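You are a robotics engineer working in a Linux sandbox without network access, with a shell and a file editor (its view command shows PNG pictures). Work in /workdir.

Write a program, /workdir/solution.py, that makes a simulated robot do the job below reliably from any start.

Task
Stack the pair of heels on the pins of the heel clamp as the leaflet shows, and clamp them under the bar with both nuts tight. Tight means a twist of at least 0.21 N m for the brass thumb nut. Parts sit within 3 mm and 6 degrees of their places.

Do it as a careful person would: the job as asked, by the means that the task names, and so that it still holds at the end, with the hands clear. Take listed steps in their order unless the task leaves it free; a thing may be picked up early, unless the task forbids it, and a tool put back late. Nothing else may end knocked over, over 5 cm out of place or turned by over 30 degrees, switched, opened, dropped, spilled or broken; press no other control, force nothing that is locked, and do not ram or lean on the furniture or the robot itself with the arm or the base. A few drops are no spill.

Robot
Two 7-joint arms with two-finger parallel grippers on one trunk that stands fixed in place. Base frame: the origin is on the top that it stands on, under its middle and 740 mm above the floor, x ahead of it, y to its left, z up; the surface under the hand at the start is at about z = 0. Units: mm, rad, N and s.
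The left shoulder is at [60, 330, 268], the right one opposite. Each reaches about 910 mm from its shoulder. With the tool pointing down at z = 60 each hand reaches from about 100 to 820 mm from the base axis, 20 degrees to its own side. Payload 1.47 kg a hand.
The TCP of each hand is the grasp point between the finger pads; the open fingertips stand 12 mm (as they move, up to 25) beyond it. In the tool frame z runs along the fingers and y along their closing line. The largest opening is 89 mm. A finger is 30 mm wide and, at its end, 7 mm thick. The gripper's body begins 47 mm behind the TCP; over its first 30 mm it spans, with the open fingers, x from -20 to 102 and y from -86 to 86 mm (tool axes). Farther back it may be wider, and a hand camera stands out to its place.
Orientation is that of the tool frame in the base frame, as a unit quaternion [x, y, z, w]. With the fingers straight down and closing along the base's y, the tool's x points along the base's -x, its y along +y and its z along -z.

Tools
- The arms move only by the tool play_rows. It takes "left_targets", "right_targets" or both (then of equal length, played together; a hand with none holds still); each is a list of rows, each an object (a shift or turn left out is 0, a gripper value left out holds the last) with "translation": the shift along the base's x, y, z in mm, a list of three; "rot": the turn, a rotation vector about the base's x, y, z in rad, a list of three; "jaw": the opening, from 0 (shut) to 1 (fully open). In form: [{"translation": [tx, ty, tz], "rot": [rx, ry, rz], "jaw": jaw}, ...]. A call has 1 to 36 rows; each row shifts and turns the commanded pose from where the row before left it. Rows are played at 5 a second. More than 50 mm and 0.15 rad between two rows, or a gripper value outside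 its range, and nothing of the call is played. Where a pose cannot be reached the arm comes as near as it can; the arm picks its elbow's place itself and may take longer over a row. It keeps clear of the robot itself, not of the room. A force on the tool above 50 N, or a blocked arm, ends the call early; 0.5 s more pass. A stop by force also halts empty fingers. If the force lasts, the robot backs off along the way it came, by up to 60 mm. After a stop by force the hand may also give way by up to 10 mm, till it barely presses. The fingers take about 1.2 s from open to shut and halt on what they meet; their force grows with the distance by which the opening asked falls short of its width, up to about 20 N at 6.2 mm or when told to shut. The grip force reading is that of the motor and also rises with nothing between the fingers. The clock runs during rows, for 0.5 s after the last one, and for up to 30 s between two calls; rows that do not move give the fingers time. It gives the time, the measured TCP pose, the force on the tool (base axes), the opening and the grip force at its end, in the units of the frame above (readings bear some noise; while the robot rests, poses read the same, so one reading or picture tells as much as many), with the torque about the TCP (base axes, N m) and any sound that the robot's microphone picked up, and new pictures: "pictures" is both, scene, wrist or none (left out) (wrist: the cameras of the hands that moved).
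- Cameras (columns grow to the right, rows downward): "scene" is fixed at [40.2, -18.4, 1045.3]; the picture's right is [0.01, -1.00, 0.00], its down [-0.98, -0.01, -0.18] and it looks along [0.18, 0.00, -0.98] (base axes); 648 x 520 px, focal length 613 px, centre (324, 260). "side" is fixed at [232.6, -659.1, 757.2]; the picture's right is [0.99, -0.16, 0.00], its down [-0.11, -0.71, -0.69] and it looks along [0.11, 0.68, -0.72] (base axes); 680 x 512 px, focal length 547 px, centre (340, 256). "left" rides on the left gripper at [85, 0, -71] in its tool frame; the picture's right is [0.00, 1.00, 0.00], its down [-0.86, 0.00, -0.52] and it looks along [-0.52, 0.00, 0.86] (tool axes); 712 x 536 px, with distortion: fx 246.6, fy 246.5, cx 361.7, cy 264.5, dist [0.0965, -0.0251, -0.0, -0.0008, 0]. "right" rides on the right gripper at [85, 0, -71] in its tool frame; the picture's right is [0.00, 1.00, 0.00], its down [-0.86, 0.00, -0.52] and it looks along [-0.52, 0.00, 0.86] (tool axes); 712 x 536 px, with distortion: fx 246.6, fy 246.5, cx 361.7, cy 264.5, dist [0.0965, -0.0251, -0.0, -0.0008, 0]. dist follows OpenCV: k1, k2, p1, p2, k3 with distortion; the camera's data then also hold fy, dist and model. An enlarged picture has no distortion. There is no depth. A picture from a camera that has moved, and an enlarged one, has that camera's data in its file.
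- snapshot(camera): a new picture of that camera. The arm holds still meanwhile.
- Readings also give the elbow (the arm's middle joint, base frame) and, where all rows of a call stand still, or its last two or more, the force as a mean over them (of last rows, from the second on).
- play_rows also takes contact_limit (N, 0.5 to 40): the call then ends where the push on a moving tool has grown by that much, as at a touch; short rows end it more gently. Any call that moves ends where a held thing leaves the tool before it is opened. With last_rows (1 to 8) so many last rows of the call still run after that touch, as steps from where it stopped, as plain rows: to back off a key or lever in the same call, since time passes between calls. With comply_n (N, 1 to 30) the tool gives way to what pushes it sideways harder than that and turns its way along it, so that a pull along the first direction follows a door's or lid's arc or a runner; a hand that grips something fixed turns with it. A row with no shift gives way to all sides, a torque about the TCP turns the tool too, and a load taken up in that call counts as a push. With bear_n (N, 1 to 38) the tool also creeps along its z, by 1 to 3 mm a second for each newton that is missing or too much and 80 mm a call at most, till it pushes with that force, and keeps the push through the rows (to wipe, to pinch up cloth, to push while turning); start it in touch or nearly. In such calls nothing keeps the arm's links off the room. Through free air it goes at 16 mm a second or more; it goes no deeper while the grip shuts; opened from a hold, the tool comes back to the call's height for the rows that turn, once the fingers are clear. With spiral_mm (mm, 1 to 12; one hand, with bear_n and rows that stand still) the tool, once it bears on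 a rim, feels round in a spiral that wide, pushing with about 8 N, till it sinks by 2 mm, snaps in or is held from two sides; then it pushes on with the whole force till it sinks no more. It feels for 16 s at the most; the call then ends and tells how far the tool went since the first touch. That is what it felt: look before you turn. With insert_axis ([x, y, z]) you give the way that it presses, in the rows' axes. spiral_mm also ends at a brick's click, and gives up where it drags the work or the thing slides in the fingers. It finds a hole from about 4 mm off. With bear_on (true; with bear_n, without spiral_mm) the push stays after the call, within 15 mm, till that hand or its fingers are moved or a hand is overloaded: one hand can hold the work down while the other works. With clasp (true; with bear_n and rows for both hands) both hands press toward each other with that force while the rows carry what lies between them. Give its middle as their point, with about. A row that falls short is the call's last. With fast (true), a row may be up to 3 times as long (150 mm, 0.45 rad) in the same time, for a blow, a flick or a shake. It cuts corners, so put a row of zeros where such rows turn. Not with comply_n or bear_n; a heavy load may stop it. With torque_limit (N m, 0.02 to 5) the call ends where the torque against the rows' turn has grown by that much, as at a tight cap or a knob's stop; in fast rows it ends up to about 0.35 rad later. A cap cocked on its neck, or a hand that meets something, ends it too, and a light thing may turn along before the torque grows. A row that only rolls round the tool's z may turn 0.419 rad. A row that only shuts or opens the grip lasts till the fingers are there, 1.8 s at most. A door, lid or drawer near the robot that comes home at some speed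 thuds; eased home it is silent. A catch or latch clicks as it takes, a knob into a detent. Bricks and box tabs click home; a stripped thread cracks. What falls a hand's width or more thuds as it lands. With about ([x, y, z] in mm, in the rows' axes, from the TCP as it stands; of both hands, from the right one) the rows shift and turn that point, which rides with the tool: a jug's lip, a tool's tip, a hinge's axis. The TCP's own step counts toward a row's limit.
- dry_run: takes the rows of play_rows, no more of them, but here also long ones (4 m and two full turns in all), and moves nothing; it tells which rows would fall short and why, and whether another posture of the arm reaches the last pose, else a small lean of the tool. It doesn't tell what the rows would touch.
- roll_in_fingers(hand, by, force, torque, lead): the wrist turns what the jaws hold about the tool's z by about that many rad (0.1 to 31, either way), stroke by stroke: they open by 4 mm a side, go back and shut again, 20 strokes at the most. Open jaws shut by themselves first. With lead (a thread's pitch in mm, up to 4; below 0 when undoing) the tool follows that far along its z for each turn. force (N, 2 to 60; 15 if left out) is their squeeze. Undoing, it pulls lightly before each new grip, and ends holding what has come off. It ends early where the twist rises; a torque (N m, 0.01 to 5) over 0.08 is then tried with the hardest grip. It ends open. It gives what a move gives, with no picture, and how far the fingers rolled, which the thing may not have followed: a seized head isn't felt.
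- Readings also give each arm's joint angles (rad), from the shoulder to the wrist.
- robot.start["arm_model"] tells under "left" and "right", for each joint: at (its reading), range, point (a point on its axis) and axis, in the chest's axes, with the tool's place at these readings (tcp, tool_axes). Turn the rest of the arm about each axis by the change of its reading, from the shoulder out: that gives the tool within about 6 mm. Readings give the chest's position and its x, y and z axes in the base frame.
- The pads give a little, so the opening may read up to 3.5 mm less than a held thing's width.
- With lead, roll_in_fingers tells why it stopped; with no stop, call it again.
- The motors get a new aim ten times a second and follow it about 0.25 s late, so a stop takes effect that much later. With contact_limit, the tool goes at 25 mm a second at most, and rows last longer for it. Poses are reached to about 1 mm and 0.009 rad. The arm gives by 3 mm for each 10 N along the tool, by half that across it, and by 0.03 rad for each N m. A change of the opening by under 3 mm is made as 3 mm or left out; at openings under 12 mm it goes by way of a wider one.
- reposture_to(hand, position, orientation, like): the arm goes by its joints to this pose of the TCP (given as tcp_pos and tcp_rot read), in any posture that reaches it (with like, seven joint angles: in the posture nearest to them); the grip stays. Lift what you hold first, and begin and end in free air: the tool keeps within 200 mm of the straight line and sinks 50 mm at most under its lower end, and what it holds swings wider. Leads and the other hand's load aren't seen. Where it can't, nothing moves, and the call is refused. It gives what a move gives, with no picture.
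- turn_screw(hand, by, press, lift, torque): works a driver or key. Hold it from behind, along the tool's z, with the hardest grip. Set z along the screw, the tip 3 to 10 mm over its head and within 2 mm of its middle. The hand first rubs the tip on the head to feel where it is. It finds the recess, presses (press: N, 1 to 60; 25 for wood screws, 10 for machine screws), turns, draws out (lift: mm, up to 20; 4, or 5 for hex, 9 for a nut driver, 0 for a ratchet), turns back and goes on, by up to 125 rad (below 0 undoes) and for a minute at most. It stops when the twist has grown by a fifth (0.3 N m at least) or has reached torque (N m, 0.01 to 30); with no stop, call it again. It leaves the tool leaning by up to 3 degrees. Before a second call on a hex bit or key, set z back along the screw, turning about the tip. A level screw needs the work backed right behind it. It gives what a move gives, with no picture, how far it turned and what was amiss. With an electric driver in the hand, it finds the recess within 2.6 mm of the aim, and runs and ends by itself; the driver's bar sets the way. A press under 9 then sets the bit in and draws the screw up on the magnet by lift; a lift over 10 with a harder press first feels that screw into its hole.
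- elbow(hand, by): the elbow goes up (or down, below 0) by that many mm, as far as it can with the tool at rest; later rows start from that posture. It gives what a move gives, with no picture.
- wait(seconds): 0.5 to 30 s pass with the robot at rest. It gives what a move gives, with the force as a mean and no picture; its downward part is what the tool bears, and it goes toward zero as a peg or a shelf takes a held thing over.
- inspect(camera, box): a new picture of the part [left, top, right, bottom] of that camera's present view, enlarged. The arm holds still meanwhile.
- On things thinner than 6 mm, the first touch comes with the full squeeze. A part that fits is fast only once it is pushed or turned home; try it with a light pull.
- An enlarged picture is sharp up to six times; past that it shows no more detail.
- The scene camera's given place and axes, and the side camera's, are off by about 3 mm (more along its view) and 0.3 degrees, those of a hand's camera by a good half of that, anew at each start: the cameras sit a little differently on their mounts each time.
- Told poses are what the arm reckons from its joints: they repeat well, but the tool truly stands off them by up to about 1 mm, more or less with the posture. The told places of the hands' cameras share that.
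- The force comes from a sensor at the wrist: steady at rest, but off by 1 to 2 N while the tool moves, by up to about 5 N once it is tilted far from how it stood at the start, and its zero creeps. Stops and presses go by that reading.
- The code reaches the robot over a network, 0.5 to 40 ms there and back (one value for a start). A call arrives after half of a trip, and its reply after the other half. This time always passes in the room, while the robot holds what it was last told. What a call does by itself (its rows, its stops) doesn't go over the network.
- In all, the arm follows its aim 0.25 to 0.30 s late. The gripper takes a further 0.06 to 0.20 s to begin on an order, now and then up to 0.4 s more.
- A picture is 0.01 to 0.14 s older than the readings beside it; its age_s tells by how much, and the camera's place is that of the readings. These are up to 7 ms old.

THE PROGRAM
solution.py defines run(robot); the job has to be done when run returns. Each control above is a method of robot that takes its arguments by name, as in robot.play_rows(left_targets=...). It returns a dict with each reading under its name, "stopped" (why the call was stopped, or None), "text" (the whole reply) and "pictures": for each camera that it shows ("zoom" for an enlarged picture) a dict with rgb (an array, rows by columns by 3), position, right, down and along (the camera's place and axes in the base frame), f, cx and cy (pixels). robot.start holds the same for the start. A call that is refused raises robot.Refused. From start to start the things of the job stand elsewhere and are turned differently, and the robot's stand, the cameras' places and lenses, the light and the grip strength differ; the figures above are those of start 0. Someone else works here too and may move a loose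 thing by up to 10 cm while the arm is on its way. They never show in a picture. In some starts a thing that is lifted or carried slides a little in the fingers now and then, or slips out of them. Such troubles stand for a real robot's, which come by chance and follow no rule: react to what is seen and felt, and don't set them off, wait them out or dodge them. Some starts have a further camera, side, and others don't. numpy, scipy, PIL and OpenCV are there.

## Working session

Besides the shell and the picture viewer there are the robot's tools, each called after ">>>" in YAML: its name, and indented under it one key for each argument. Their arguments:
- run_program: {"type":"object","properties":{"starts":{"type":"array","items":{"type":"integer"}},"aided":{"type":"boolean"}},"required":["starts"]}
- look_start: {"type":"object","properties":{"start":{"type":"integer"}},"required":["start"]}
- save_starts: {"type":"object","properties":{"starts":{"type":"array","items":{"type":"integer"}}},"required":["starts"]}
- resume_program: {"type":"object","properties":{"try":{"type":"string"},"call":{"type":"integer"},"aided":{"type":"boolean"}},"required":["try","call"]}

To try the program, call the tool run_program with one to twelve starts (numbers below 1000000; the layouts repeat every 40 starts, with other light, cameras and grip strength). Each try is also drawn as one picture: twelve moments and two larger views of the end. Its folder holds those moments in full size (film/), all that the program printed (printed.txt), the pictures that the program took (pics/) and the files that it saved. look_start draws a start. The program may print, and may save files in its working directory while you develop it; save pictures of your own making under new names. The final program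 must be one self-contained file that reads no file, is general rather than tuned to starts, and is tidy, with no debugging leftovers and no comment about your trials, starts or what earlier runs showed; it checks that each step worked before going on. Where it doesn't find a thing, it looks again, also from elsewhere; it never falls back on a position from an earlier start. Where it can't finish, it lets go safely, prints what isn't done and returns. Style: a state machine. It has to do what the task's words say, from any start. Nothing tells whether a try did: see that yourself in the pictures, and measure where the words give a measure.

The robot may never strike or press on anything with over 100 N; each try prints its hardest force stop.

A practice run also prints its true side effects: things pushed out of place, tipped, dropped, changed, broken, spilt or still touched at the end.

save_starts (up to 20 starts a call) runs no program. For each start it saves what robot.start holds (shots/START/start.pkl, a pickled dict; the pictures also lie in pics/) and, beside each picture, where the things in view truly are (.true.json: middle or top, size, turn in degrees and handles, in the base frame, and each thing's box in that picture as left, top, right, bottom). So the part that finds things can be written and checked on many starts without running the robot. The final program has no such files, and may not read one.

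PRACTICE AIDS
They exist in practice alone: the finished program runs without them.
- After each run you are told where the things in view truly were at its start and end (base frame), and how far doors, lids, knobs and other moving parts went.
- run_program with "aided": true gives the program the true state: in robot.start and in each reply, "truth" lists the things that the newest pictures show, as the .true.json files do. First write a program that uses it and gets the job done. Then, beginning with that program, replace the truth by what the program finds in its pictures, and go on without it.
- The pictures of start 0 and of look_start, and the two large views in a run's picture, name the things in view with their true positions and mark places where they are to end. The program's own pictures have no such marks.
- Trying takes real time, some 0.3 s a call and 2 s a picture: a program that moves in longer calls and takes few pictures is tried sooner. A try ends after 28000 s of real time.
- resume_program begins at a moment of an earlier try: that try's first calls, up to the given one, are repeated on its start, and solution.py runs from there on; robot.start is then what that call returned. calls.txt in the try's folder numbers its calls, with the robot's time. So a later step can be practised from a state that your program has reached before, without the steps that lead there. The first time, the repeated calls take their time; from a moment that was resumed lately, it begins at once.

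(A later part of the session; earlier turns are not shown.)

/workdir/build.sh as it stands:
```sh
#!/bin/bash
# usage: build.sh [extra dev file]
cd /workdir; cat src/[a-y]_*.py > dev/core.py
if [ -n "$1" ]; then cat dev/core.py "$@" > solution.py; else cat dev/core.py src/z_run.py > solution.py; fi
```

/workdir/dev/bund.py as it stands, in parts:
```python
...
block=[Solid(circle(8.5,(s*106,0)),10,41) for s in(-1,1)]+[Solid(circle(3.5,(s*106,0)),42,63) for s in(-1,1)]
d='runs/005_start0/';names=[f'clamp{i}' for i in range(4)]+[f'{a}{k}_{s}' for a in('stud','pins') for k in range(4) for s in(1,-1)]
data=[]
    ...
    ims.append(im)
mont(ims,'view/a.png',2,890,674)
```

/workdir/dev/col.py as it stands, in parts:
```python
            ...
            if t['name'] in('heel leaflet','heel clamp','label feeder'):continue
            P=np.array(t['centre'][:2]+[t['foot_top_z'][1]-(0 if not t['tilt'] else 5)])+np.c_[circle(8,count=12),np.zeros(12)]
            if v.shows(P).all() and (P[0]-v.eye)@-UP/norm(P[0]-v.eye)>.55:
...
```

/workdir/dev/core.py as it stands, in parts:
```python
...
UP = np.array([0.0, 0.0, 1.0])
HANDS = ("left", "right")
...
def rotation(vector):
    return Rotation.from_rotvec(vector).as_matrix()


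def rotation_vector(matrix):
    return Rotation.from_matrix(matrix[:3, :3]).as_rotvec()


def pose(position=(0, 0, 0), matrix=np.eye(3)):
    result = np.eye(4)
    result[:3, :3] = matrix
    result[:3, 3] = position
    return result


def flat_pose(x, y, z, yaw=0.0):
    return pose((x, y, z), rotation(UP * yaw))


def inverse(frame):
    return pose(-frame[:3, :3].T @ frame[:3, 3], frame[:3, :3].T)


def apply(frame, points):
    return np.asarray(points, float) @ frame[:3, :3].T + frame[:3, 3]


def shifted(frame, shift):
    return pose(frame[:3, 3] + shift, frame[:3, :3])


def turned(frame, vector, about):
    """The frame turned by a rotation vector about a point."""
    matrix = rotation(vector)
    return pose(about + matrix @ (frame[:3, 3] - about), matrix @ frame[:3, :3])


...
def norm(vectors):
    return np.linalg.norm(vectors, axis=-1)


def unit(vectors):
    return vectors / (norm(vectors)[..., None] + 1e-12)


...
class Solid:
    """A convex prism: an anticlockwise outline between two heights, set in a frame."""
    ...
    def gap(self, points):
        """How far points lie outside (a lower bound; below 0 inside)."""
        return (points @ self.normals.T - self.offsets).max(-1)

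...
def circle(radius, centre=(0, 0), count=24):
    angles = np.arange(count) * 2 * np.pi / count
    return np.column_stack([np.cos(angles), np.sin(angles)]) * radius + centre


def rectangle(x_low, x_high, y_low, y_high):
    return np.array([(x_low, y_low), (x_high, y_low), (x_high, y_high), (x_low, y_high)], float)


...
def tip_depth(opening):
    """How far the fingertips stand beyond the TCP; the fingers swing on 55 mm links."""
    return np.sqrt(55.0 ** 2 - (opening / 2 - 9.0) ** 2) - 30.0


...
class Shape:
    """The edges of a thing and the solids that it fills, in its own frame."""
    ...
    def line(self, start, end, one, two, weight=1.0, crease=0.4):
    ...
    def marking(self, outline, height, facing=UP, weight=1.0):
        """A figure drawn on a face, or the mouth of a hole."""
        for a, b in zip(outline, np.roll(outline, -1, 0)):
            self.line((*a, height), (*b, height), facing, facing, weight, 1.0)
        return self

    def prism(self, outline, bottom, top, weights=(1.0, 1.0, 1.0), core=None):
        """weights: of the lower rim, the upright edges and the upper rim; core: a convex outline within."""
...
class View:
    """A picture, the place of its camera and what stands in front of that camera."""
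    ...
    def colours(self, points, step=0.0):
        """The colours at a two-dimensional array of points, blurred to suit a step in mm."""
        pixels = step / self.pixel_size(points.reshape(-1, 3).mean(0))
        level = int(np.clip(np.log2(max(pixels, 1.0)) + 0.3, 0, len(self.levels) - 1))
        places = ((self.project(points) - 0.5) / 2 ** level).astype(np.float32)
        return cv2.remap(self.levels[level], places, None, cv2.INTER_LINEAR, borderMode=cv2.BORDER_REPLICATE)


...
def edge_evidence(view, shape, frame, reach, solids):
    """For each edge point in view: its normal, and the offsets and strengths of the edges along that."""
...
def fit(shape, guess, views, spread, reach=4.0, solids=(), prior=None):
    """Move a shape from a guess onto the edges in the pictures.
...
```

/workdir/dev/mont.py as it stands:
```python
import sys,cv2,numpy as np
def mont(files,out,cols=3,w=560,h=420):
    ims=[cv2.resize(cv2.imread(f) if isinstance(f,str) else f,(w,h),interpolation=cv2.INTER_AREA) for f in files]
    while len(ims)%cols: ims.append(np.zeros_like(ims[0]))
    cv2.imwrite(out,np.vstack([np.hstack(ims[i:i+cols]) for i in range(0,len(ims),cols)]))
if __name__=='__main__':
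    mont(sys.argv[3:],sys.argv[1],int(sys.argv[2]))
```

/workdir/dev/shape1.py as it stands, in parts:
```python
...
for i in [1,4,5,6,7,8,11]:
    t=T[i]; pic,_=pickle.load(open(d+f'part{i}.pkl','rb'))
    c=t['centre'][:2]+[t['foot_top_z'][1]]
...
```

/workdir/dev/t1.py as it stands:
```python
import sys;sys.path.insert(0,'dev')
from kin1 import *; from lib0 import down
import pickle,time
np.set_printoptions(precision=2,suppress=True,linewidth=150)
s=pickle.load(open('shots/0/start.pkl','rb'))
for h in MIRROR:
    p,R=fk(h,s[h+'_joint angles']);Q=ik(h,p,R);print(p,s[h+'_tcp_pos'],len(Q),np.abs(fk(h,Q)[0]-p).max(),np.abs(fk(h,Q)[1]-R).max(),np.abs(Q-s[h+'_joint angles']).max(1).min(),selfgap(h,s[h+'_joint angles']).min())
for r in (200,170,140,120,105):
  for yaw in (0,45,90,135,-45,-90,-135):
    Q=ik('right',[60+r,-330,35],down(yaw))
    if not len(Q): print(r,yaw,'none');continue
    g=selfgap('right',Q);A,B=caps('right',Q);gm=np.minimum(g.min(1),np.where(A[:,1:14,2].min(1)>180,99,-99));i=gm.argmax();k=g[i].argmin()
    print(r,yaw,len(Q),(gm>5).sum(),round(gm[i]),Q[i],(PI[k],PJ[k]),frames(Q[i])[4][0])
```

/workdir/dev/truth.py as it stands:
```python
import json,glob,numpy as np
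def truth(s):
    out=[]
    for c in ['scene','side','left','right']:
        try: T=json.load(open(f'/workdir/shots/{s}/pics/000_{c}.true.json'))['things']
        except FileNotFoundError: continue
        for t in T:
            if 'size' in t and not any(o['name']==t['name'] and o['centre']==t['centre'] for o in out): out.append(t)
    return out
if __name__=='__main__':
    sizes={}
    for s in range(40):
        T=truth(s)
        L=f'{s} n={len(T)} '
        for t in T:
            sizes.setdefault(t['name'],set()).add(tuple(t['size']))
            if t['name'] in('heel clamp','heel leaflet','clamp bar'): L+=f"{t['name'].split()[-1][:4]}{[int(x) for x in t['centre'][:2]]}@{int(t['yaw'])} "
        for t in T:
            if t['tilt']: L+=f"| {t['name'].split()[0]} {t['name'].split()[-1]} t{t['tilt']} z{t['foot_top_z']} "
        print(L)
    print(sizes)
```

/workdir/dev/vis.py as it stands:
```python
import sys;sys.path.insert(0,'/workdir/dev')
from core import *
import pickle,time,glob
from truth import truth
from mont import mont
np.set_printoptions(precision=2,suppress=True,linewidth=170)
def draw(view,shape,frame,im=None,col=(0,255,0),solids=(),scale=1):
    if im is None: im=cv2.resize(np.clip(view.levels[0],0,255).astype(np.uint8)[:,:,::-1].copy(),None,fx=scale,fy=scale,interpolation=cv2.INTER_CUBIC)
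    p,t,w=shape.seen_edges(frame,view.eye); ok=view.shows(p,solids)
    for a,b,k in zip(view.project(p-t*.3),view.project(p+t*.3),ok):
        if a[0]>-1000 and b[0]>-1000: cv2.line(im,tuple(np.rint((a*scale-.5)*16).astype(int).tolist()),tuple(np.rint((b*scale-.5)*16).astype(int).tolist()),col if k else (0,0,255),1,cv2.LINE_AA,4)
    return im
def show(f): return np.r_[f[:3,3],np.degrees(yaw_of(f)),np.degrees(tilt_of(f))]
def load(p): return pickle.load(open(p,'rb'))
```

```bash
cd /workdir; cat > dev/dims.py <<'E'
from vis import *
def merge(G):
    s=Shape()
    for g in G.values(): s.edges=np.concatenate([s.edges,g.edges]);s.weights=np.concatenate([s.weights,g.weights])
    return s
def dimfit(groups,P0,fixed,views,frames,spread,its=4,block=lambda f:[],sig=2.,w0=.6,reach=1.0,share=None):
    p=dict(P0);free=[k for k in P0 if k not in fixed];F0=list(frames);share=share or list(range(len(views)));nf=len(frames)
    for it in range(its):
        base=groups(p);obs=[]
        for i,v in zip(share,views):
            for name,g in base.items():
                e=edge_evidence(v,g,frames[i],reach,block(frames[i]))
                if e is None:continue
                pts,nr,w,pl,stg,stp,_=e;sh=stg*np.exp(-.5*(pl/(w0 if it<2 else w0*.66))**2);k=sh.argmax(1);ok=sh.max(1)>.2
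                loc=apply(inverse(frames[i]),pts);idx=norm(loc[:,None]-g.edges[None,:,0]).argmin(1)
                if ok.any():obs.append((i,name,idx[ok],nr[ok],(pts+nr*pl[np.arange(len(k)),k][:,None])[ok]))
        dG={}
        for k in free:
            q=dict(p);q[k]+=1e-5;Gq=groups(q);dG[k]={n:(Gq[n].edges[:,0]-base[n].edges[:,0])/1e-5 for n in base}
        rows=[];r=[];lab=[]
        for i,name,idx,nr,tg in obs:
            P=apply(frames[i],base[name].edges[idx,0]);J=np.zeros((len(idx),len(free)+6*nf))
            for a,k in enumerate(free):J[:,a]=((dG[k][name][idx]@frames[i][:3,:3].T)*nr).sum(1)
            J[:,len(free)+6*i:][:,:6]=np.c_[nr,np.cross(P-frames[i][:3,3],nr)];rows.append(J);r.append(((tg-P)*nr).sum(1));lab+=[name]*len(idx)
        J=np.vstack(rows);r=np.concatenate(r);lab=np.array(lab);x=np.zeros(J.shape[1])
        pri=np.r_[np.full(len(free),1/sig**2),np.tile(np.array(spread,float)**-2,nf)]
        off=np.r_[[p[k]-P0[k] for k in free],np.concatenate([np.r_[f[:3,3]-g[:3,3],rotation_vector(f@inverse(g))] for f,g in zip(frames,F0)])]
        for _ in range(10):
            e=r-J@x;w=1/(1+(e/(.15*w0))**2)/.15**2;x=np.linalg.solve(J.T*w@J+np.diag(pri),J.T@(w*r)-pri*off)
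        for a,k in enumerate(free):p[k]+=x[a]
        frames=[shifted(turned(f,c[3:],f[:3,3]),c[:3]) for f,c in zip(frames,x[len(free):].reshape(-1,6))]
    print({k:round(float(v),2) for k,v in p.items()},{str(n):(int((lab==n).sum()),round(float(np.median(np.abs(e[lab==n]))),3)) for n in set(lab)})
    return p,frames
def heel_outline(a,b,flat=-24.,taper=1.,r=2.,n=24):
    t=np.linspace(0,np.pi,n+1);nose=np.c_[a*np.cos(t),b*np.sin(t)]
    w=a-taper;c=np.array([(-w,flat+r),(-w+.3*r,flat+.3*r),(-w+r,flat)])
    return np.vstack([nose,c,c[::-1]*[-1,1]])
if __name__=='__main__':
    T=truth(0);d='runs/005_start0/';ims=[]
    for i in(1,2,3,4,5,6,7,8,9,11):
        t=T[i];v=View(load(d+f'part{i}.pkl')[0]);n=t['name'];F=flat_pose(*t['centre'][:2],t['foot_top_z'][0]+1.2,np.radians(t['yaw']))
        if 'heel' in n:
            a={'wide':29,'medium':26.5,'narrow':24,'rubber':21.5}[n.split()[0]];P0=dict(a=a,b=a+2,f=-24,t=.9,hr=3,hx=11,hy=0);fixed=['hy']+(['hr','hx'] if 'tip' in n else [])
            F=F@pose((0,-(a+2-24)/2,0))
            def groups(p):
                G={'o':Shape(3.).prism(heel_outline(p['a'],p['b'],p['f'],p['t']),0,8)}
                if 'lift' in n:G['h']=Shape().marking(circle(p['hr'],(p['hx'],0),16),8).marking(circle(p['hr'],(-p['hx'],0),16),8)
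                return G
        elif 'bar' in n:
            P0=dict(L=120,W=12,hx=105,hr=4.5,c=2);fixed=['c']
            def groups(p):
                L,W,c=p['L'],p['W'],p['c'];o=np.array([(L-c,-W),(L,c-W),(L,W-c),(L-c,W)])
                return {'o':Shape(4.1).prism(np.vstack([o,-o]),0,10),'h':Shape().marking(circle(p['hr'],(p['hx'],0),16),10).marking(circle(p['hr'],(-p['hx'],0),16),10)}
        else:
            P0=dict(ro=14.65,ri=13.55,hr=4.35);fixed=[]
            def groups(p): return {'o':Shape(1.5).marking(circle(1,count=24)*np.tile([p['ro'],p['ri']],12)[:,None],17),'h':Shape().marking(circle(p['hr'],count=24),17)}
        f=fit(merge(groups(P0)),F,[v],(3,3,1,.005,.005,.1),4)
        print(n,t['centre'],t['yaw'],show(f.frame),round(f.support,2))
        f.frame[2,3]=F[2,3]
        f=fit(merge(groups(P0)),f.frame,[v],(3,3,.01,.005,.005,.1),2)
        p,fr=dimfit(groups,P0,fixed,[v],[f.frame],(3,3,.01,.005,.005,.1))
        ims.append(draw(v,merge(groups(p)),fr[0]))
    mont(ims[::2]+ims[-1:],'view/a.png',3,590,446)
E
python3 dev/dims.py
```

```text
wide heel lift [196.0, 196.0, 12.0] -83.0 [191.47 197.92   8.94 -83.21   0.02] 0.98
{'a': 28.93, 'b': 30.98, 'f': -23.96, 't': 0.9, 'hr': 2.99, 'hx': 10.97, 'hy': 0.0} {'o': (59, 0.014), 'h': (32, 0.004)}
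wide heel lift [409.0, 297.0, 12.0] 88.0 [411.14 298.94   9.34  88.48   0.08] 0.91
{'a': 29.02, 'b': 31.05, 'f': -24.01, 't': 0.89, 'hr': 2.99, 'hx': 10.99, 'hy': 0.0} {'o': (84, 0.016), 'h': (32, 0.004)}
medium heel lift [374.0, 204.0, 12.0] -19.0 [372.44 203.51   9.2  -18.45   0.06] 0.89
{'a': 26.5, 'b': 28.47, 'f': -24.01, 't': 0.88, 'hr': 3.0, 'hx': 10.99, 'hy': 0.0} {'o': (79, 0.014), 'h': (32, 0.004)}
medium heel lift [284.0, 342.0, 12.0] -93.0 [281.47 343.26   9.29 -92.96   0.03] 0.91
{'a': 26.5, 'b': 28.55, 'f': -24.01, 't': 0.89, 'hr': 3.01, 'hx': 10.99, 'hy': 0.0} {'o': (58, 0.016), 'h': (32, 0.005)}
narrow heel lift [292.0, 214.0, 12.0] -87.0 [290.2  215.46   9.09 -86.91   0.04] 0.82
{'a': 23.93, 'b': 26.02, 'f': -24.01, 't': 0.87, 'hr': 3.01, 'hx': 10.97, 'hy': 0.0} {'o': (56, 0.024), 'h': (32, 0.013)}
narrow heel lift [204.0, 306.0, 12.0] -83.0 [202.37 307.47   9.15 -82.88   0.03] 0.82
{'a': 23.96, 'b': 26.05, 'f': -23.91, 't': 0.88, 'hr': 3.01, 'hx': 10.98, 'hy': 0.0} {'o': (56, 0.023), 'h': (32, 0.009)}
rubber heel tip [127.0, -218.0, 4.0] 34.0 [ 125.96 -216.53   -0.37   34.12    0.09] 0.65
{'a': 21.37, 'b': 23.33, 'f': -23.34, 't': 0.82, 'hr': 3.0, 'hx': 11.0, 'hy': 0.0} {'o': (60, 0.014)}
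rubber heel tip [281.0, -229.0, 12.0] 156.0 [ 280.11 -227.7     7.86  155.71    0.06] 0.72
{'a': 21.37, 'b': 24.94, 'f': -22.92, 't': 0.81, 'hr': 3.0, 'hx': 11.0, 'hy': 0.0} {'o': (61, 0.026)}
clamp bar [391.0, -309.0, 13.0] 11.0 [ 391.22 -308.02    6.42   11.15    0.15] 0.88
{'L': 120.44, 'W': 11.72, 'hx': 105.78, 'hr': 4.86, 'c': 2.0} {'o': (182, 0.035), 'h': (18, 0.024)}
brass thumb nut [198.0, -284.0, 17.0] 56.0 [ 197.3  -283.56    8.84   55.88    0.02] 0.95
{'ro': 14.63, 'ri': 13.47, 'hr': 4.33} {'o': (72, 0.028), 'h': (24, 0.015)}
```

View /workdir/view/a.png

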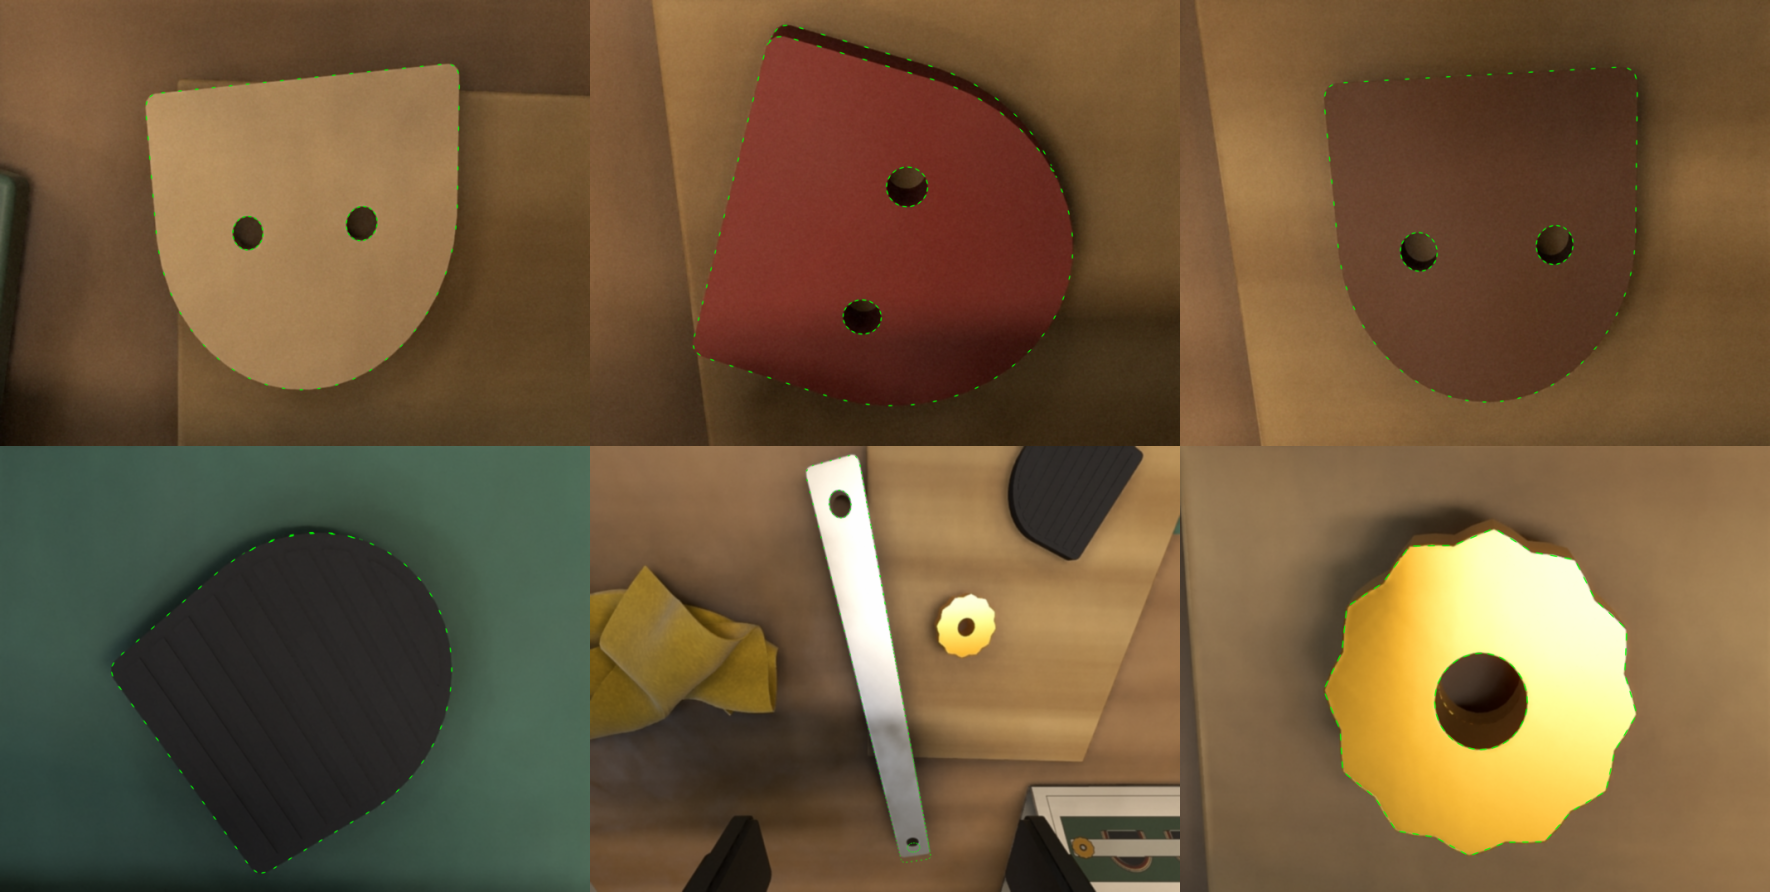

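```bash
cd /workdir; cat > dev/fing.py <<'E'
from vis import *
ims=[]
for n in('1','0.33'):
    pic,rd=load(f'runs/006_start2/fing{n}.pkl');v=View(pic)
    h=min(HANDS,key=lambda h:norm(np.array(rd[h+'_tcp_pos'])-pic['position']));tool=pose(rd[h+'_tcp_pos'],Rotation.from_quat(rd[h+'_tcp_rot']).as_matrix())
    w=rd[h+'_opening'];print(h,w,apply(inverse(tool),v.eye),pic['f'])
    s=Shape(1.5)
    for side in(1,-1):
        lo,hi=sorted((side*w/2,side*(w/2+7)));s.prism(rectangle(-15,15,lo,hi),tip_depth(w)-40,tip_depth(w))
    im=cv2.resize((255*(pic['rgb'][:,:,::-1]/255.)**.55).astype(np.uint8),None,fx=2.5,fy=2.5,interpolation=cv2.INTER_CUBIC)
    ims.append(draw(v,s,tool,im,scale=2.5))
print(ims[0].shape)
cv2.imwrite('view/a.png',np.vstack([ims[0][300:1000],ims[1][200:900]]))
E
python3 dev/fing.py
```

```text
right 88.8 [ 84.9   -0.82 -70.2 ] 561.0
right 28.8 [ 84.9   -0.82 -70.2 ] 561.0
(1348, 1780, 3)
```

View /workdir/view/a.png

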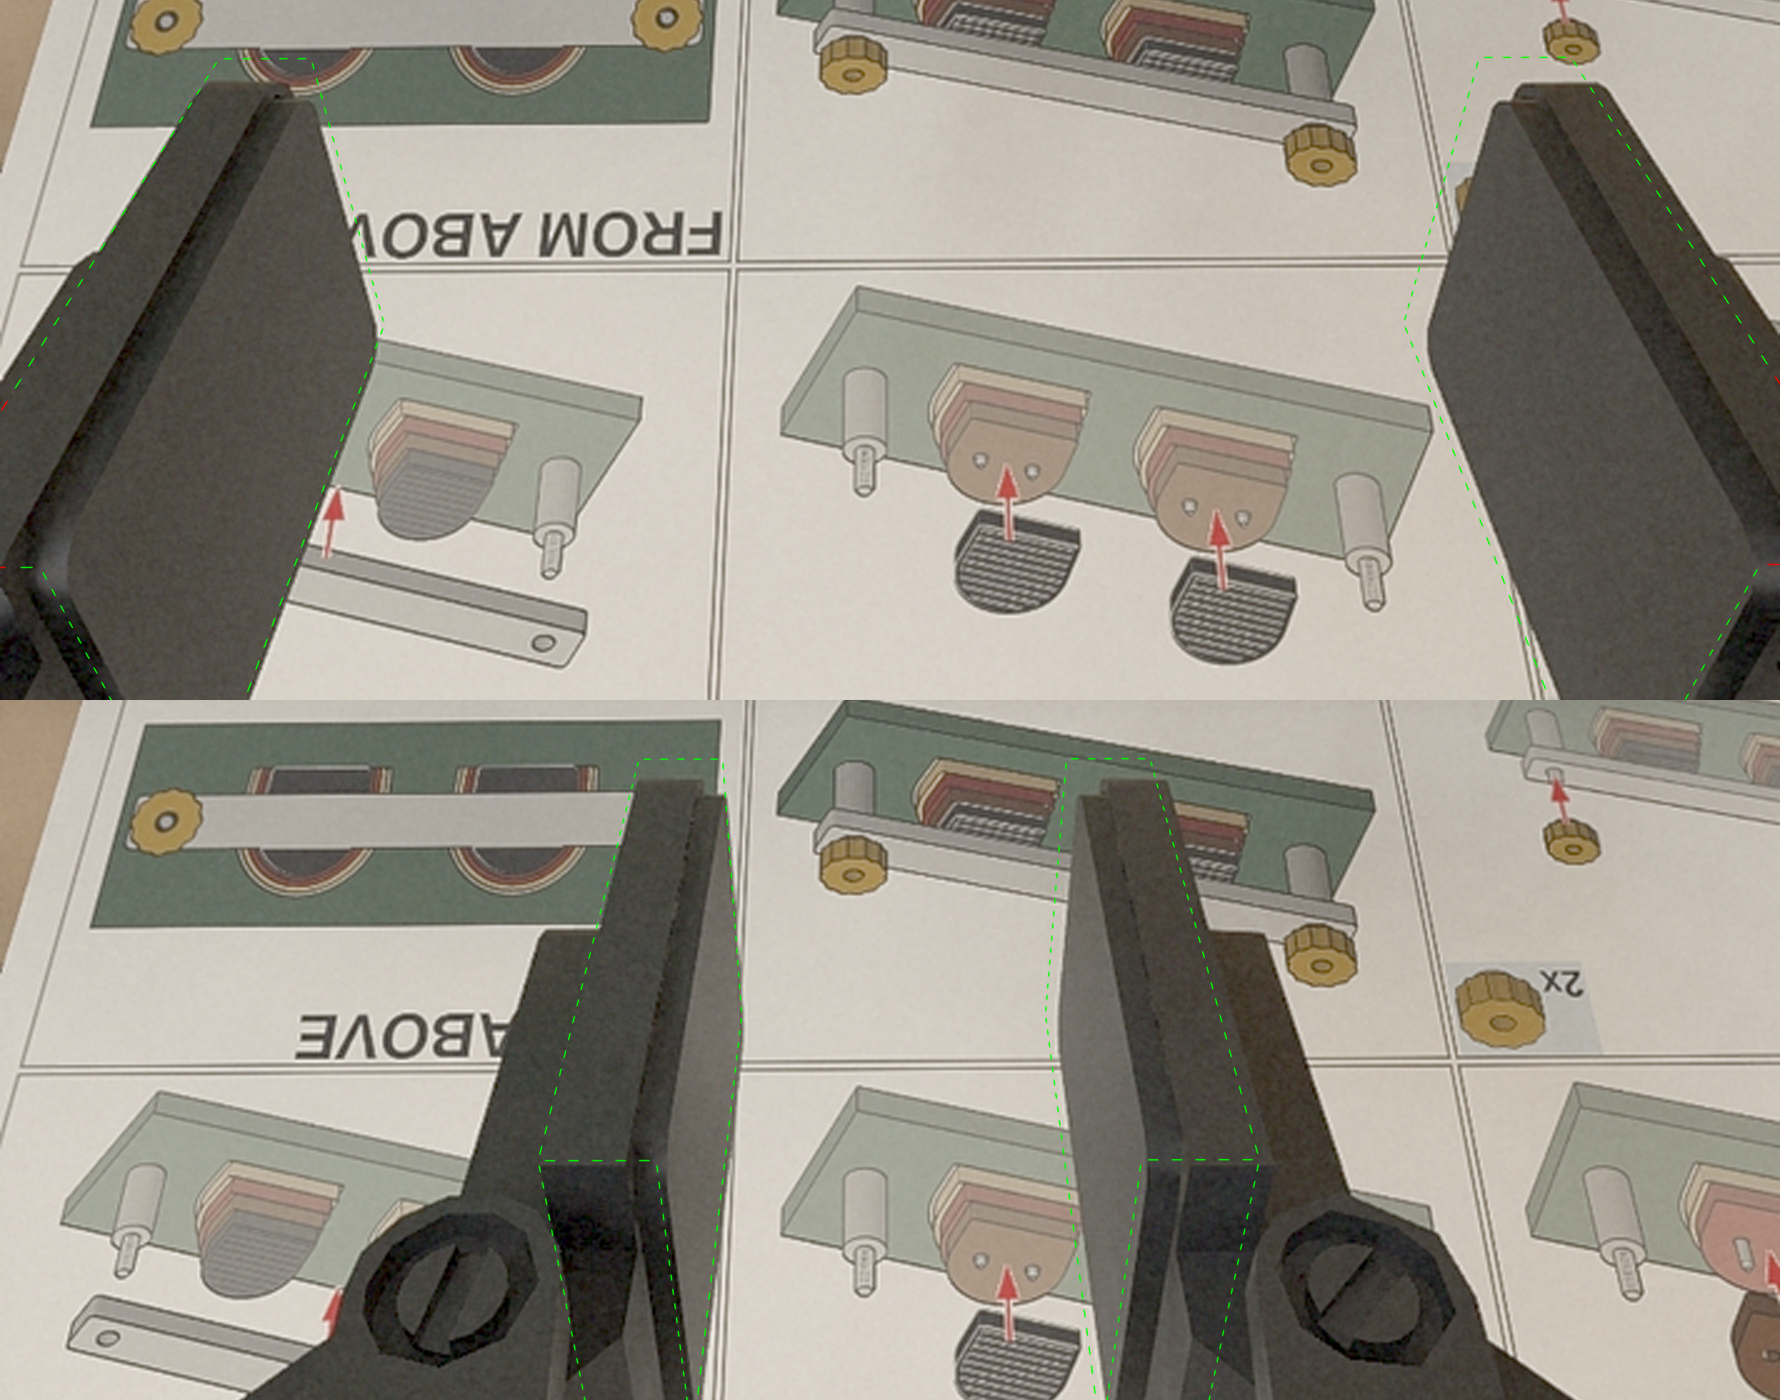

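```bash
cd /workdir; cat > dev/fing2.py <<'E'
from dims import *
def groups(p):
    G={k:Shape(1.7) for k in('outer','top','padtip','padfar')};X=np.array([1.,0,0])
    for s in(1,-1):
        G['outer'].line((15,s*p['yo'],9),(15,s*p['yo'],0),X,X,1,1)
        G['top'].line((p['xt'],s*47.5,11.5),(p['xt'],s*50.8,11.5),X,X,2,1)
        G['padtip'].line((-11,s*p['y'],p['zt']),(11,s*p['y'],p['zt']),X,X,1,1)
        G['padfar'].line((p['xf'],s*p['y'],8),(p['xf'],s*p['y'],-16),X,X,1,1)
    return G
P0=dict(yo=51.7,xt=14,y=44.5,zt=11.5,xf=-14.5)
views=[];frames=[];tools=[];W=[]
for s in range(40):
    st=load(f'shots/{s}/start.pkl')
    for h in HANDS:
        tool=pose(st[h+'_tcp_pos'],Rotation.from_quat(st[h+'_tcp_rot']).as_matrix());pic=dict(st['pictures'][h])
        I=inverse(tool);pic['position']=apply(I,pic['position'])
        for k in('right','down','along'):pic[k]=I[:3,:3]@pic[k]
        views.append(View(pic));W.append(st[h+'_opening'])
        f=fit(merge(groups(P0)),np.eye(4),[views[-1]],(2,2,2,.002,.002,.003),4);frames.append(f.frame)
print(set(W))
E=np.array([v.eye for v in views]);print('told eye',E.mean(0),E.std(0))
A=np.array([rotation_vector(v.axes.T@views[0].axes) for v in views]);print('told rot sd deg',np.degrees(A.std(0)))
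F=np.array([f[:3,3] for f in frames]);print(F.mean(0),F.std(0))
p=P0
for _ in range(3):
    p,fr=dimfit(groups,p,['y'],views,frames,(2,2,2,.002,.002,.003),w0=1.,reach=1.5,sig=1.)
    F=np.array([f[:3,3] for f in fr]);print(F.mean(0),F.std(0),np.abs(F).max(0))
    frames=[fit(merge(groups(p)),np.eye(4),[v],(2,2,2,.002,.002,.003),4) for v in views];print(np.sort([f.support for f in frames])[[0,1,2,10,40]]);print(frames[0].spread);frames=[f.frame for f in frames]
print(np.corrcoef(np.c_[F,E].T)[:3])
ims=[draw(views[i],merge(groups(p)),frames[i],scale=4)[1150:1750,800:2100] for i in(0,5,17,30)]
mont(ims,'view/a.png',2,866,400)
E
python3 dev/fing2.py
```

```text
{88.8, 88.9, 88.7}
told eye [ 85.06   0.11 -70.51] [0.62 0.66 0.19]
told rot sd deg [0.06 0.06 0.06]
[ 0.42  0.16 -0.24] [1.43 1.28 1.52]
{'yo': 51.77, 'xt': 14.27, 'y': 44.5, 'zt': 11.29, 'xf': -14.98} {'outer': (799, 0.046), 'top': (320, 0.029), 'padtip': (2077, 0.02), 'padfar': (2240, 0.022)}
[ 0.49  0.16 -0.26] [1.45 1.28 1.54] [4.75 2.92 3.67]
[0.91 0.92 0.92 0.95 0.97]
[0.22 0.12 0.25 0.   0.   0.  ]
{'yo': 51.73, 'xt': 14.23, 'y': 44.5, 'zt': 11.3, 'xf': -15.03} {'outer': (799, 0.046), 'top': (320, 0.027), 'padtip': (2077, 0.019), 'padfar': (2240, 0.022)}
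[ 0.54  0.16 -0.27] [1.45 1.28 1.54] [4.79 2.92 3.68]
[0.91 0.92 0.92 0.95 0.97]
[0.22 0.12 0.25 0.   0.   0.  ]
{'yo': 51.7, 'xt': 14.2, 'y': 44.5, 'zt': 11.31, 'xf': -15.07} {'outer': (799, 0.046), 'top': (320, 0.028), 'padtip': (2077, 0.02), 'padfar': (2240, 0.022)}
[ 0.58  0.16 -0.28] [1.45 1.28 1.54] [4.83 2.92 3.68]
[0.91 0.92 0.92 0.95 0.97]
[0.22 0.12 0.25 0.   0.   0.  ]
[[ 1.    0.13 -0.44  0.47 -0.03  0.12]
 [ 0.13  1.   -0.16  0.33  0.51 -0.18]
 [-0.44 -0.16  1.    0.01 -0.13  0.27]]
```

```bash
cd /workdir
cat > src/e_things.py <<'E'


# --------------------------------------------------------------------------- the things

LAYER = 8.0
PLATE_TOP, PIN_TOP, POST_TOP, STUD_TOP = 10.0, 37.8, 42.0, 65.0
STATION_X, PIN_X, STUD_X = 44.0, 11.0, 105.0
BAR_HEIGHT, BAR_WIDTH = 10.0, 24.0
NUT_HEIGHT, HUB_HEIGHT, WHEEL_RADIUS, HUB_RADIUS = 17.0, 6.0, 14.63, 9.0
HEEL_BREAST = -24.0


def heel_outline(half_width):
    """A heel from above, about the point between its holes: the round back toward +y."""
    angles = np.linspace(0, np.pi, 25)
    back = np.column_stack([half_width * np.cos(angles), (half_width + 2) * np.sin(angles)])
    corner = np.array([(0, 2), (0.6, 0.6), (2, 0)]) + (0.88 - half_width, HEEL_BREAST)
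    return np.vstack([back, corner, corner[::-1] * (-1, 1)])


def lift_shape(half_width):
    shape = Shape().prism(heel_outline(half_width), 0, LAYER)
    for side in (1, -1):
        shape.marking(circle(3.0, (side * PIN_X, 0), 12), LAYER)
    return shape


def tip_shape():
    return Shape().prism(heel_outline(21.5), 0, LAYER - 1)


def bar_shape():
    end = np.array([(118, -12), (120, -10), (120, 10), (118, 12)], float)
    shape = Shape(5.0).prism(np.vstack([end, -end]), 0, BAR_HEIGHT)
    for side in (1, -1):
        shape.marking(circle(4.75, (side * STUD_X, 0), 16), BAR_HEIGHT)
    return shape


def nut_shape():
    star = circle(1.0) * np.tile([WHEEL_RADIUS, 13.47], 12)[:, None]
    shape = Shape().prism(star, HUB_HEIGHT, NUT_HEIGHT, (1.0, 0.5, 1.0), core=circle(13.7))
    shape.prism(circle(HUB_RADIUS), 0, HUB_HEIGHT, (1.0, 1.0, 0.3))
    return shape.marking(circle(4.33, count=16), NUT_HEIGHT).marking(circle(4.33, count=16), 0, -UP)


def clamp_shape():
    shape = Shape(5.0).prism(rectangle(-124.7, 124.7, -44.7, 44.7), 1, PLATE_TOP - 1, (0.2, 0.2, 0.4))
    for side in (1, -1):
        shape.marking(heel_outline(31.0) + (side * STATION_X, 0), PLATE_TOP)
        shape.prism(circle(9.0, (side * STUD_X, 0)), PLATE_TOP, POST_TOP, (0.0, 0.5, 1.0))
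        shape.prism(circle(4.0, (side * STUD_X, 0)), POST_TOP, STUD_TOP - 1, (0.0, 0.6, 0.0))
        for pin in (side * STATION_X + PIN_X, side * STATION_X - PIN_X):
            shape.prism(circle(2.5, (pin, 0)), PLATE_TOP, PIN_TOP - 1.5, (0.0, 0.7, 0.0))
            shape.marking(circle(1.35, (pin, 0), 6), PIN_TOP, weight=0.7)
    return shape


def fingertip_shape():
    """The outline that the open fingertips show to the hand's camera, in the tool frame."""
    shape, face = Shape(1.7), (1.0, 0.0, 0.0)
    for side in (1, -1):
        for start, end in (((15.5, 51.7, 8.7), (15.5, 51.7, -0.3)), ((14.75, 47.5, 11.23), (14.75, 50.8, 11.23)),
                           ((-10.5, 44.5, 11.03), (11.5, 44.5, 11.03)), ((-14.5, 44.5, 8), (-14.5, 44.5, -16))):
            shape.line(np.multiply(start, (1, side, 1)), np.multiply(end, (1, side, 1)), face, face, 1.0, 1.0)
    return shape


def tint(warmth, yellowness, red):
    """A test for colours by their ranges of log(red / green), log(green / blue) and red."""
    def test(colours):
        r, g, b = np.moveaxis(colours + 4.0, -1, 0)
        measures = zip((np.log(r / g), np.log(g / b), r), (warmth, yellowness, red))
        return np.all([(low < measure) & (measure < high) for measure, (low, high) in measures], 0)
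    return test


def brass_tint(colours):
    return tint((0.0, 0.6), (0.68, 9), (45, 999))(colours) | tint((-0.05, 0.2), (-0.1, 9), (245, 999))(colours)


def level_rests(height, period, count):
    return [flat_pose(0, 0, height, yaw) for yaw in np.arange(count) * period / count]


def tumbled_rests(shape, height, tilts, count):
    """Poses of a shape tipped toward every side, with its lowest point at a height and its middle over the origin."""
    rests = []
    for tilt, heading in itertools.product(tilts, np.arange(count) * 2 * np.pi / count):
        rest = pose(matrix=rotation(UP * heading) @ rotation((0, tilt, 0)))
        corners = shape.corners(rest)
        rests.append(shifted(rest, (*-corners.mean(0)[:2], height - corners[:, 2].min())))
    return rests


@dataclass(eq=False)
class Kind:
    """A kind of thing: how it looks, how it may lie and how many there are."""
    name: str
    shape: Shape
    tint: object
    rests: list
    count: int = 2
    cell: float = 1.6

    def __post_init__(self):
        corners = self.shape.corners()
        self.low, self.high = corners.min(0), corners.max(0)
        self.middle = (self.low + self.high) / 2
        self.radius = norm(corners - self.middle).max()


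HEEL_RESTS = level_rests(5.0, 2 * np.pi, 48)
WIDE = Kind("wide lift", lift_shape(29.0), tint((0.04, 0.38), (0.12, 0.56), (85, 999)), HEEL_RESTS)
MEDIUM = Kind("medium lift", lift_shape(26.5), tint((0.55, 1.3), (-0.1, 0.45), (45, 999)), HEEL_RESTS)
NARROW = Kind("narrow lift", lift_shape(24.0), tint((0.25, 0.62), (0.1, 0.6), (45, 190)), HEEL_RESTS)
TIP = Kind("rubber tip", tip_shape(), tint((-0.12, 0.28), (-0.18, 0.24), (0, 90)), HEEL_RESTS)
BAR = Kind("bar", bar_shape(), tint((-0.1, 0.22), (-0.14, 0.23), (60, 999)), level_rests(5.0, np.pi, 90), 1, 2.2)
NUT = Kind("thumb nut", nut_shape(), brass_tint,
           level_rests(5.0, np.pi / 6, 3) + tumbled_rests(nut_shape(), 5.0, (0.8, np.pi / 2), 16), cell=1.1)
CLAMP = Kind("clamp", clamp_shape(), tint((-0.6, 0.03), (-0.1, 0.5), (20, 200)), level_rests(0.0, 2 * np.pi, 120), 1, 2.4)
KINDS = (CLAMP, WIDE, MEDIUM, NARROW, TIP, BAR, NUT)
FINGERTIPS = fingertip_shape()

# The leaflet leans on its stand; its frame lies under the middle of the sheet's lower edge.
LEAFLET_HALF_WIDTH, LEAFLET_DEPTH, LEAFLET_HEIGHT = 210.0, 150.0, 265.0


def leaflet_solid(x, y, half_width=LEAFLET_HALF_WIDTH):
    profile = [(0, 0), (LEAFLET_DEPTH + 45, 0), (LEAFLET_DEPTH + 45, LEAFLET_HEIGHT), (LEAFLET_DEPTH, LEAFLET_HEIGHT)]
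    return Solid(profile, -half_width, half_width, pose((x, y, 0), rotation((np.pi / 2, 0, 0))))


def find_leaflet(views):
    """Where the leaflet's lower edge is, from the step from white to darker all round its sheet."""
    slope = unit(np.array([LEAFLET_DEPTH, 0, LEAFLET_HEIGHT]))
    across = np.array([0.0, 1.0, 0.0])
    rim = [(y * across + 2 * slope, slope) for y in np.linspace(-200, 200, 14)]
    rim += [(side * LEAFLET_HALF_WIDTH * across + up * slope, -side * across)
            for side in (1, -1) for up in np.linspace(10, 200, 10)]
    points, inward = np.moveaxis(np.array(rim), 1, 0)
    places = np.array(list(itertools.product(np.arange(300, 580, 4.0), np.arange(-600, 500, 5.0), [0.0])))
    votes = np.zeros(len(places))
    for view in views:
        inner, outer = (places[:, None] + points + 5 * way * inward for way in (1, -1))
        light, dark = (view.colours(side, 2.0) + 10 for side in (inner, outer))
        white = (light[..., 2] > 0.68 * light.max(-1)) & (light[..., 2] > 100)
        step = np.clip(np.log(light[..., 2] / dark[..., 2]), -0.3, 0.3) / 0.3
        votes += ((np.where(white, step, -0.3) - 0.1) * view.frames(inner) * view.frames(outer)).sum(1)
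    return (places[votes.argmax(), :2], votes.max()) if votes.max() > 5 else None
E
./build.sh dev/t1.py; cat > dev/t3.py <<'E'
from vis import *
for s in range(40):
    st=load(f'shots/{s}/start.pkl');t=[t for t in truth(s) if 'leaf' in t['name']][0];t0=time.time()
    r=find_leaflet([View(p) for p in st['pictures'].values()])
    print(s,r and (r[0]-[t['centre'][0]-96.5,t['centre'][1]],round(r[1])),t['yaw'],round(time.time()-t0,1),end=' | ')
E
python3 dev/t3.py
```

```text
0 (array([2.5, 1. ]), 85) -90.0 2.8 | 1 (array([ 4.5, -3. ]), 57) -91.0 2.6 | 2 (array([4.5, 2. ]), 78) -89.0 2.4 | 3 (array([ 5.5, -5. ]), 60) -90.0 2.3 | 4 (array([-2.5,  0. ]), 92) -90.0 2.5 | 5 (array([0.5, 0. ]), 95) -89.0 2.4 | 6 (array([-1.5,  1. ]), 78) -89.0 2.5 | 7 (array([1.5, 0. ]), 88) -90.0 2.4 | 8 (array([2.5, 0. ]), 85) -90.0 2.5 | 9 (array([3.5, 2. ]), 86) -90.0 2.5 | 10 (array([1.5, 0. ]), 102) -90.0 2.0 | 11 (array([ 1.5, -1. ]), 63) -89.0 2.3 | 12 (array([-2.5,  0. ]), 110) -90.0 2.5 | 13 (array([1.5, 0. ]), 105) -90.0 2.6 | 14 (array([4.5, 1. ]), 48) -92.0 2.6 | 15 (array([-2.5,  0. ]), 69) -90.0 2.6 | 16 (array([ 2.5, -2. ]), 57) -91.0 2.5 | 17 (array([4.5, 3. ]), 53) -91.0 2.4 | 18 (array([3.5, 2. ]), 46) -88.0 2.1 | 19 (array([1.5, 0. ]), 87) -90.0 2.3 | 20 (array([-2.5,  0. ]), 82) -90.0 2.1 | 21 (array([1.5, 0. ]), 70) -90.0 2.1 | 22 (array([-0.5,  1. ]), 71) -90.0 2.4 | 23 (array([-2.5,  5. ]), 84) -90.0 2.3 | 24 (array([-2.5,  0. ]), 58) -90.0 2.3 | 25 (array([-2.5,  0. ]), 91) -90.0 2.2 | 26 (array([1.5, 0. ]), 99) -90.0 2.1 | 27 (array([-2.5,  0. ]), 105) -90.0 2.4 | 28 (array([ 1.5, -1. ]), 55) -92.0 2.1 | 29 (array([1.5, 5. ]), 78) -90.0 2.5 | 30 (array([-2.5,  5. ]), 93) -90.0 2.6 | 31 (array([1.5, 0. ]), 73) -90.0 2.6 | 32 (array([-2.5,  0. ]), 104) -90.0 2.5 | 33 (array([-2.5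,  0. ]), 88) -90.0 3.1 | 34 (array([3.5, 3. ]), 85) -90.0 2.7 | 35 (array([ 1.5, -5. ]), 83) -90.0 2.7 | 36 (array([-2.5,  0. ]), 75) -90.0 2.8 | 37 (array([ 1.5, -5. ]), 82) -90.0 3.4 | 38 (array([-0.5,  1. ]), 73) -90.0 3.3 | 39 (array([-0.5,  2. ]), 61) -90.0 3.7 | 
```

```bash
cd /workdir; cat > dev/tw.py <<'E'
from vis import *
NAMES={'wide heel lift':WIDE,'medium heel lift':MEDIUM,'narrow heel lift':NARROW,'rubber heel tip':TIP,'clamp bar':BAR,'brass thumb nut':NUT,'heel clamp':CLAMP}
def world(s):
    out=[];extra=[]
    for t in truth(s):
        F=flat_pose(*t['centre'][:2],t['foot_top_z'][0],np.radians(t['yaw']))
        if t['name'] in NAMES:
            k=NAMES[t['name']];out.append((k,F@pose((*-k.middle[:2],0)),t))
        else: extra.append((t['name'],F,t))
    return out,extra
E
cat > dev/t4.py <<'E'
from tw import *
n=0
for s in range(40):
    W,X=world(s);L=''
    B=[Solid(rectangle(-t['size'][0]/2,t['size'][0]/2,-t['size'][1]/2,t['size'][1]/2),-50,50,F) for nm,F,t in X if 'board' in nm]
    C=[Solid(rectangle(-t['size'][0]/2,t['size'][0]/2,-t['size'][1]/2,t['size'][1]/2),-50,50,F) for nm,F,t in X if 'cloth' in nm or 'feeder' in nm]
    for k,F,t in W:
        P=apply(F,k.shape.edges[:,0]);P[:,2]=0
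        gb=min(b.gap(P).min() for b in B)
        gn=min((norm(P[:,None,:2]-apply(G,j.shape.edges[:,0])[None,:,:2]).min(),j.name) for j,G,u in W if u is not t)
        gc=min([c.gap(P).min() for c in C]+[99])
        if t['foot_top_z'][0]<3 and gb<14 and not t['tilt'] and k is not CLAMP:L+=f' {k.name.split()[0]}:board{gb:.0f}'
        if gn[0]<14:L+=f' {k.name.split()[0]}:{gn[1].split()[0]}{gn[0]:.0f}'
        if gc<14:L+=f' {k.name.split()[0]}:cloth{gc:.0f}'
        if t['tilt']:L+=f' [{k.name.split()[0]} t{t["tilt"]}]'
    print(s,len(W),L)
E
python3 dev/t4.py
```

```text
0 12  rubber:board9
1 12 
2 12  wide:board7 [thumb t7]
3 12  [wide t10] [bar t8]
4 12 
5 12  [wide t10]
6 12  [narrow t15] [thumb t7]
7 12  [rubber t10] bar:board6
8 12  [wide t13] [rubber t13] [thumb t46]
9 12  [wide t14] [narrow t17] rubber:board11 [thumb t90]
10 12  [wide t10] [bar t9]
11 12  [rubber t13] [thumb t7]
12 12  [wide t12] [narrow t14]
13 12  [thumb t90]
14 12  [wide t15] [narrow t17]
15 12 
16 12  [wide t11]
17 12  [wide t13]
18 12 
19 12  [thumb t90]
20 12  wide:board5
21 12  [wide t11] bar:thumb14 thumb:bar14
22 12  [thumb t48]
23 12  [thumb t47]
24 12 
25 12  [wide t11] [rubber t16]
26 12 
27 12  [wide t13]
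28 12  wide:board12 [rubber t13]
29 12  [wide t10] [rubber t15] [bar t10]
30 12  [wide t14]
31 12  [wide t13] rubber:board4 [thumb t90]
32 12  [wide t12] [rubber t17] [bar t4]
33 12 
34 12  [wide t12] [wide t11]
35 12 
36 12  [rubber t16]
37 12  [rubber t11] [thumb t7]
38 12  wide:board8 [rubber t11] [thumb t44]
39 12  [wide t10] [wide t12] [rubber t14]
```

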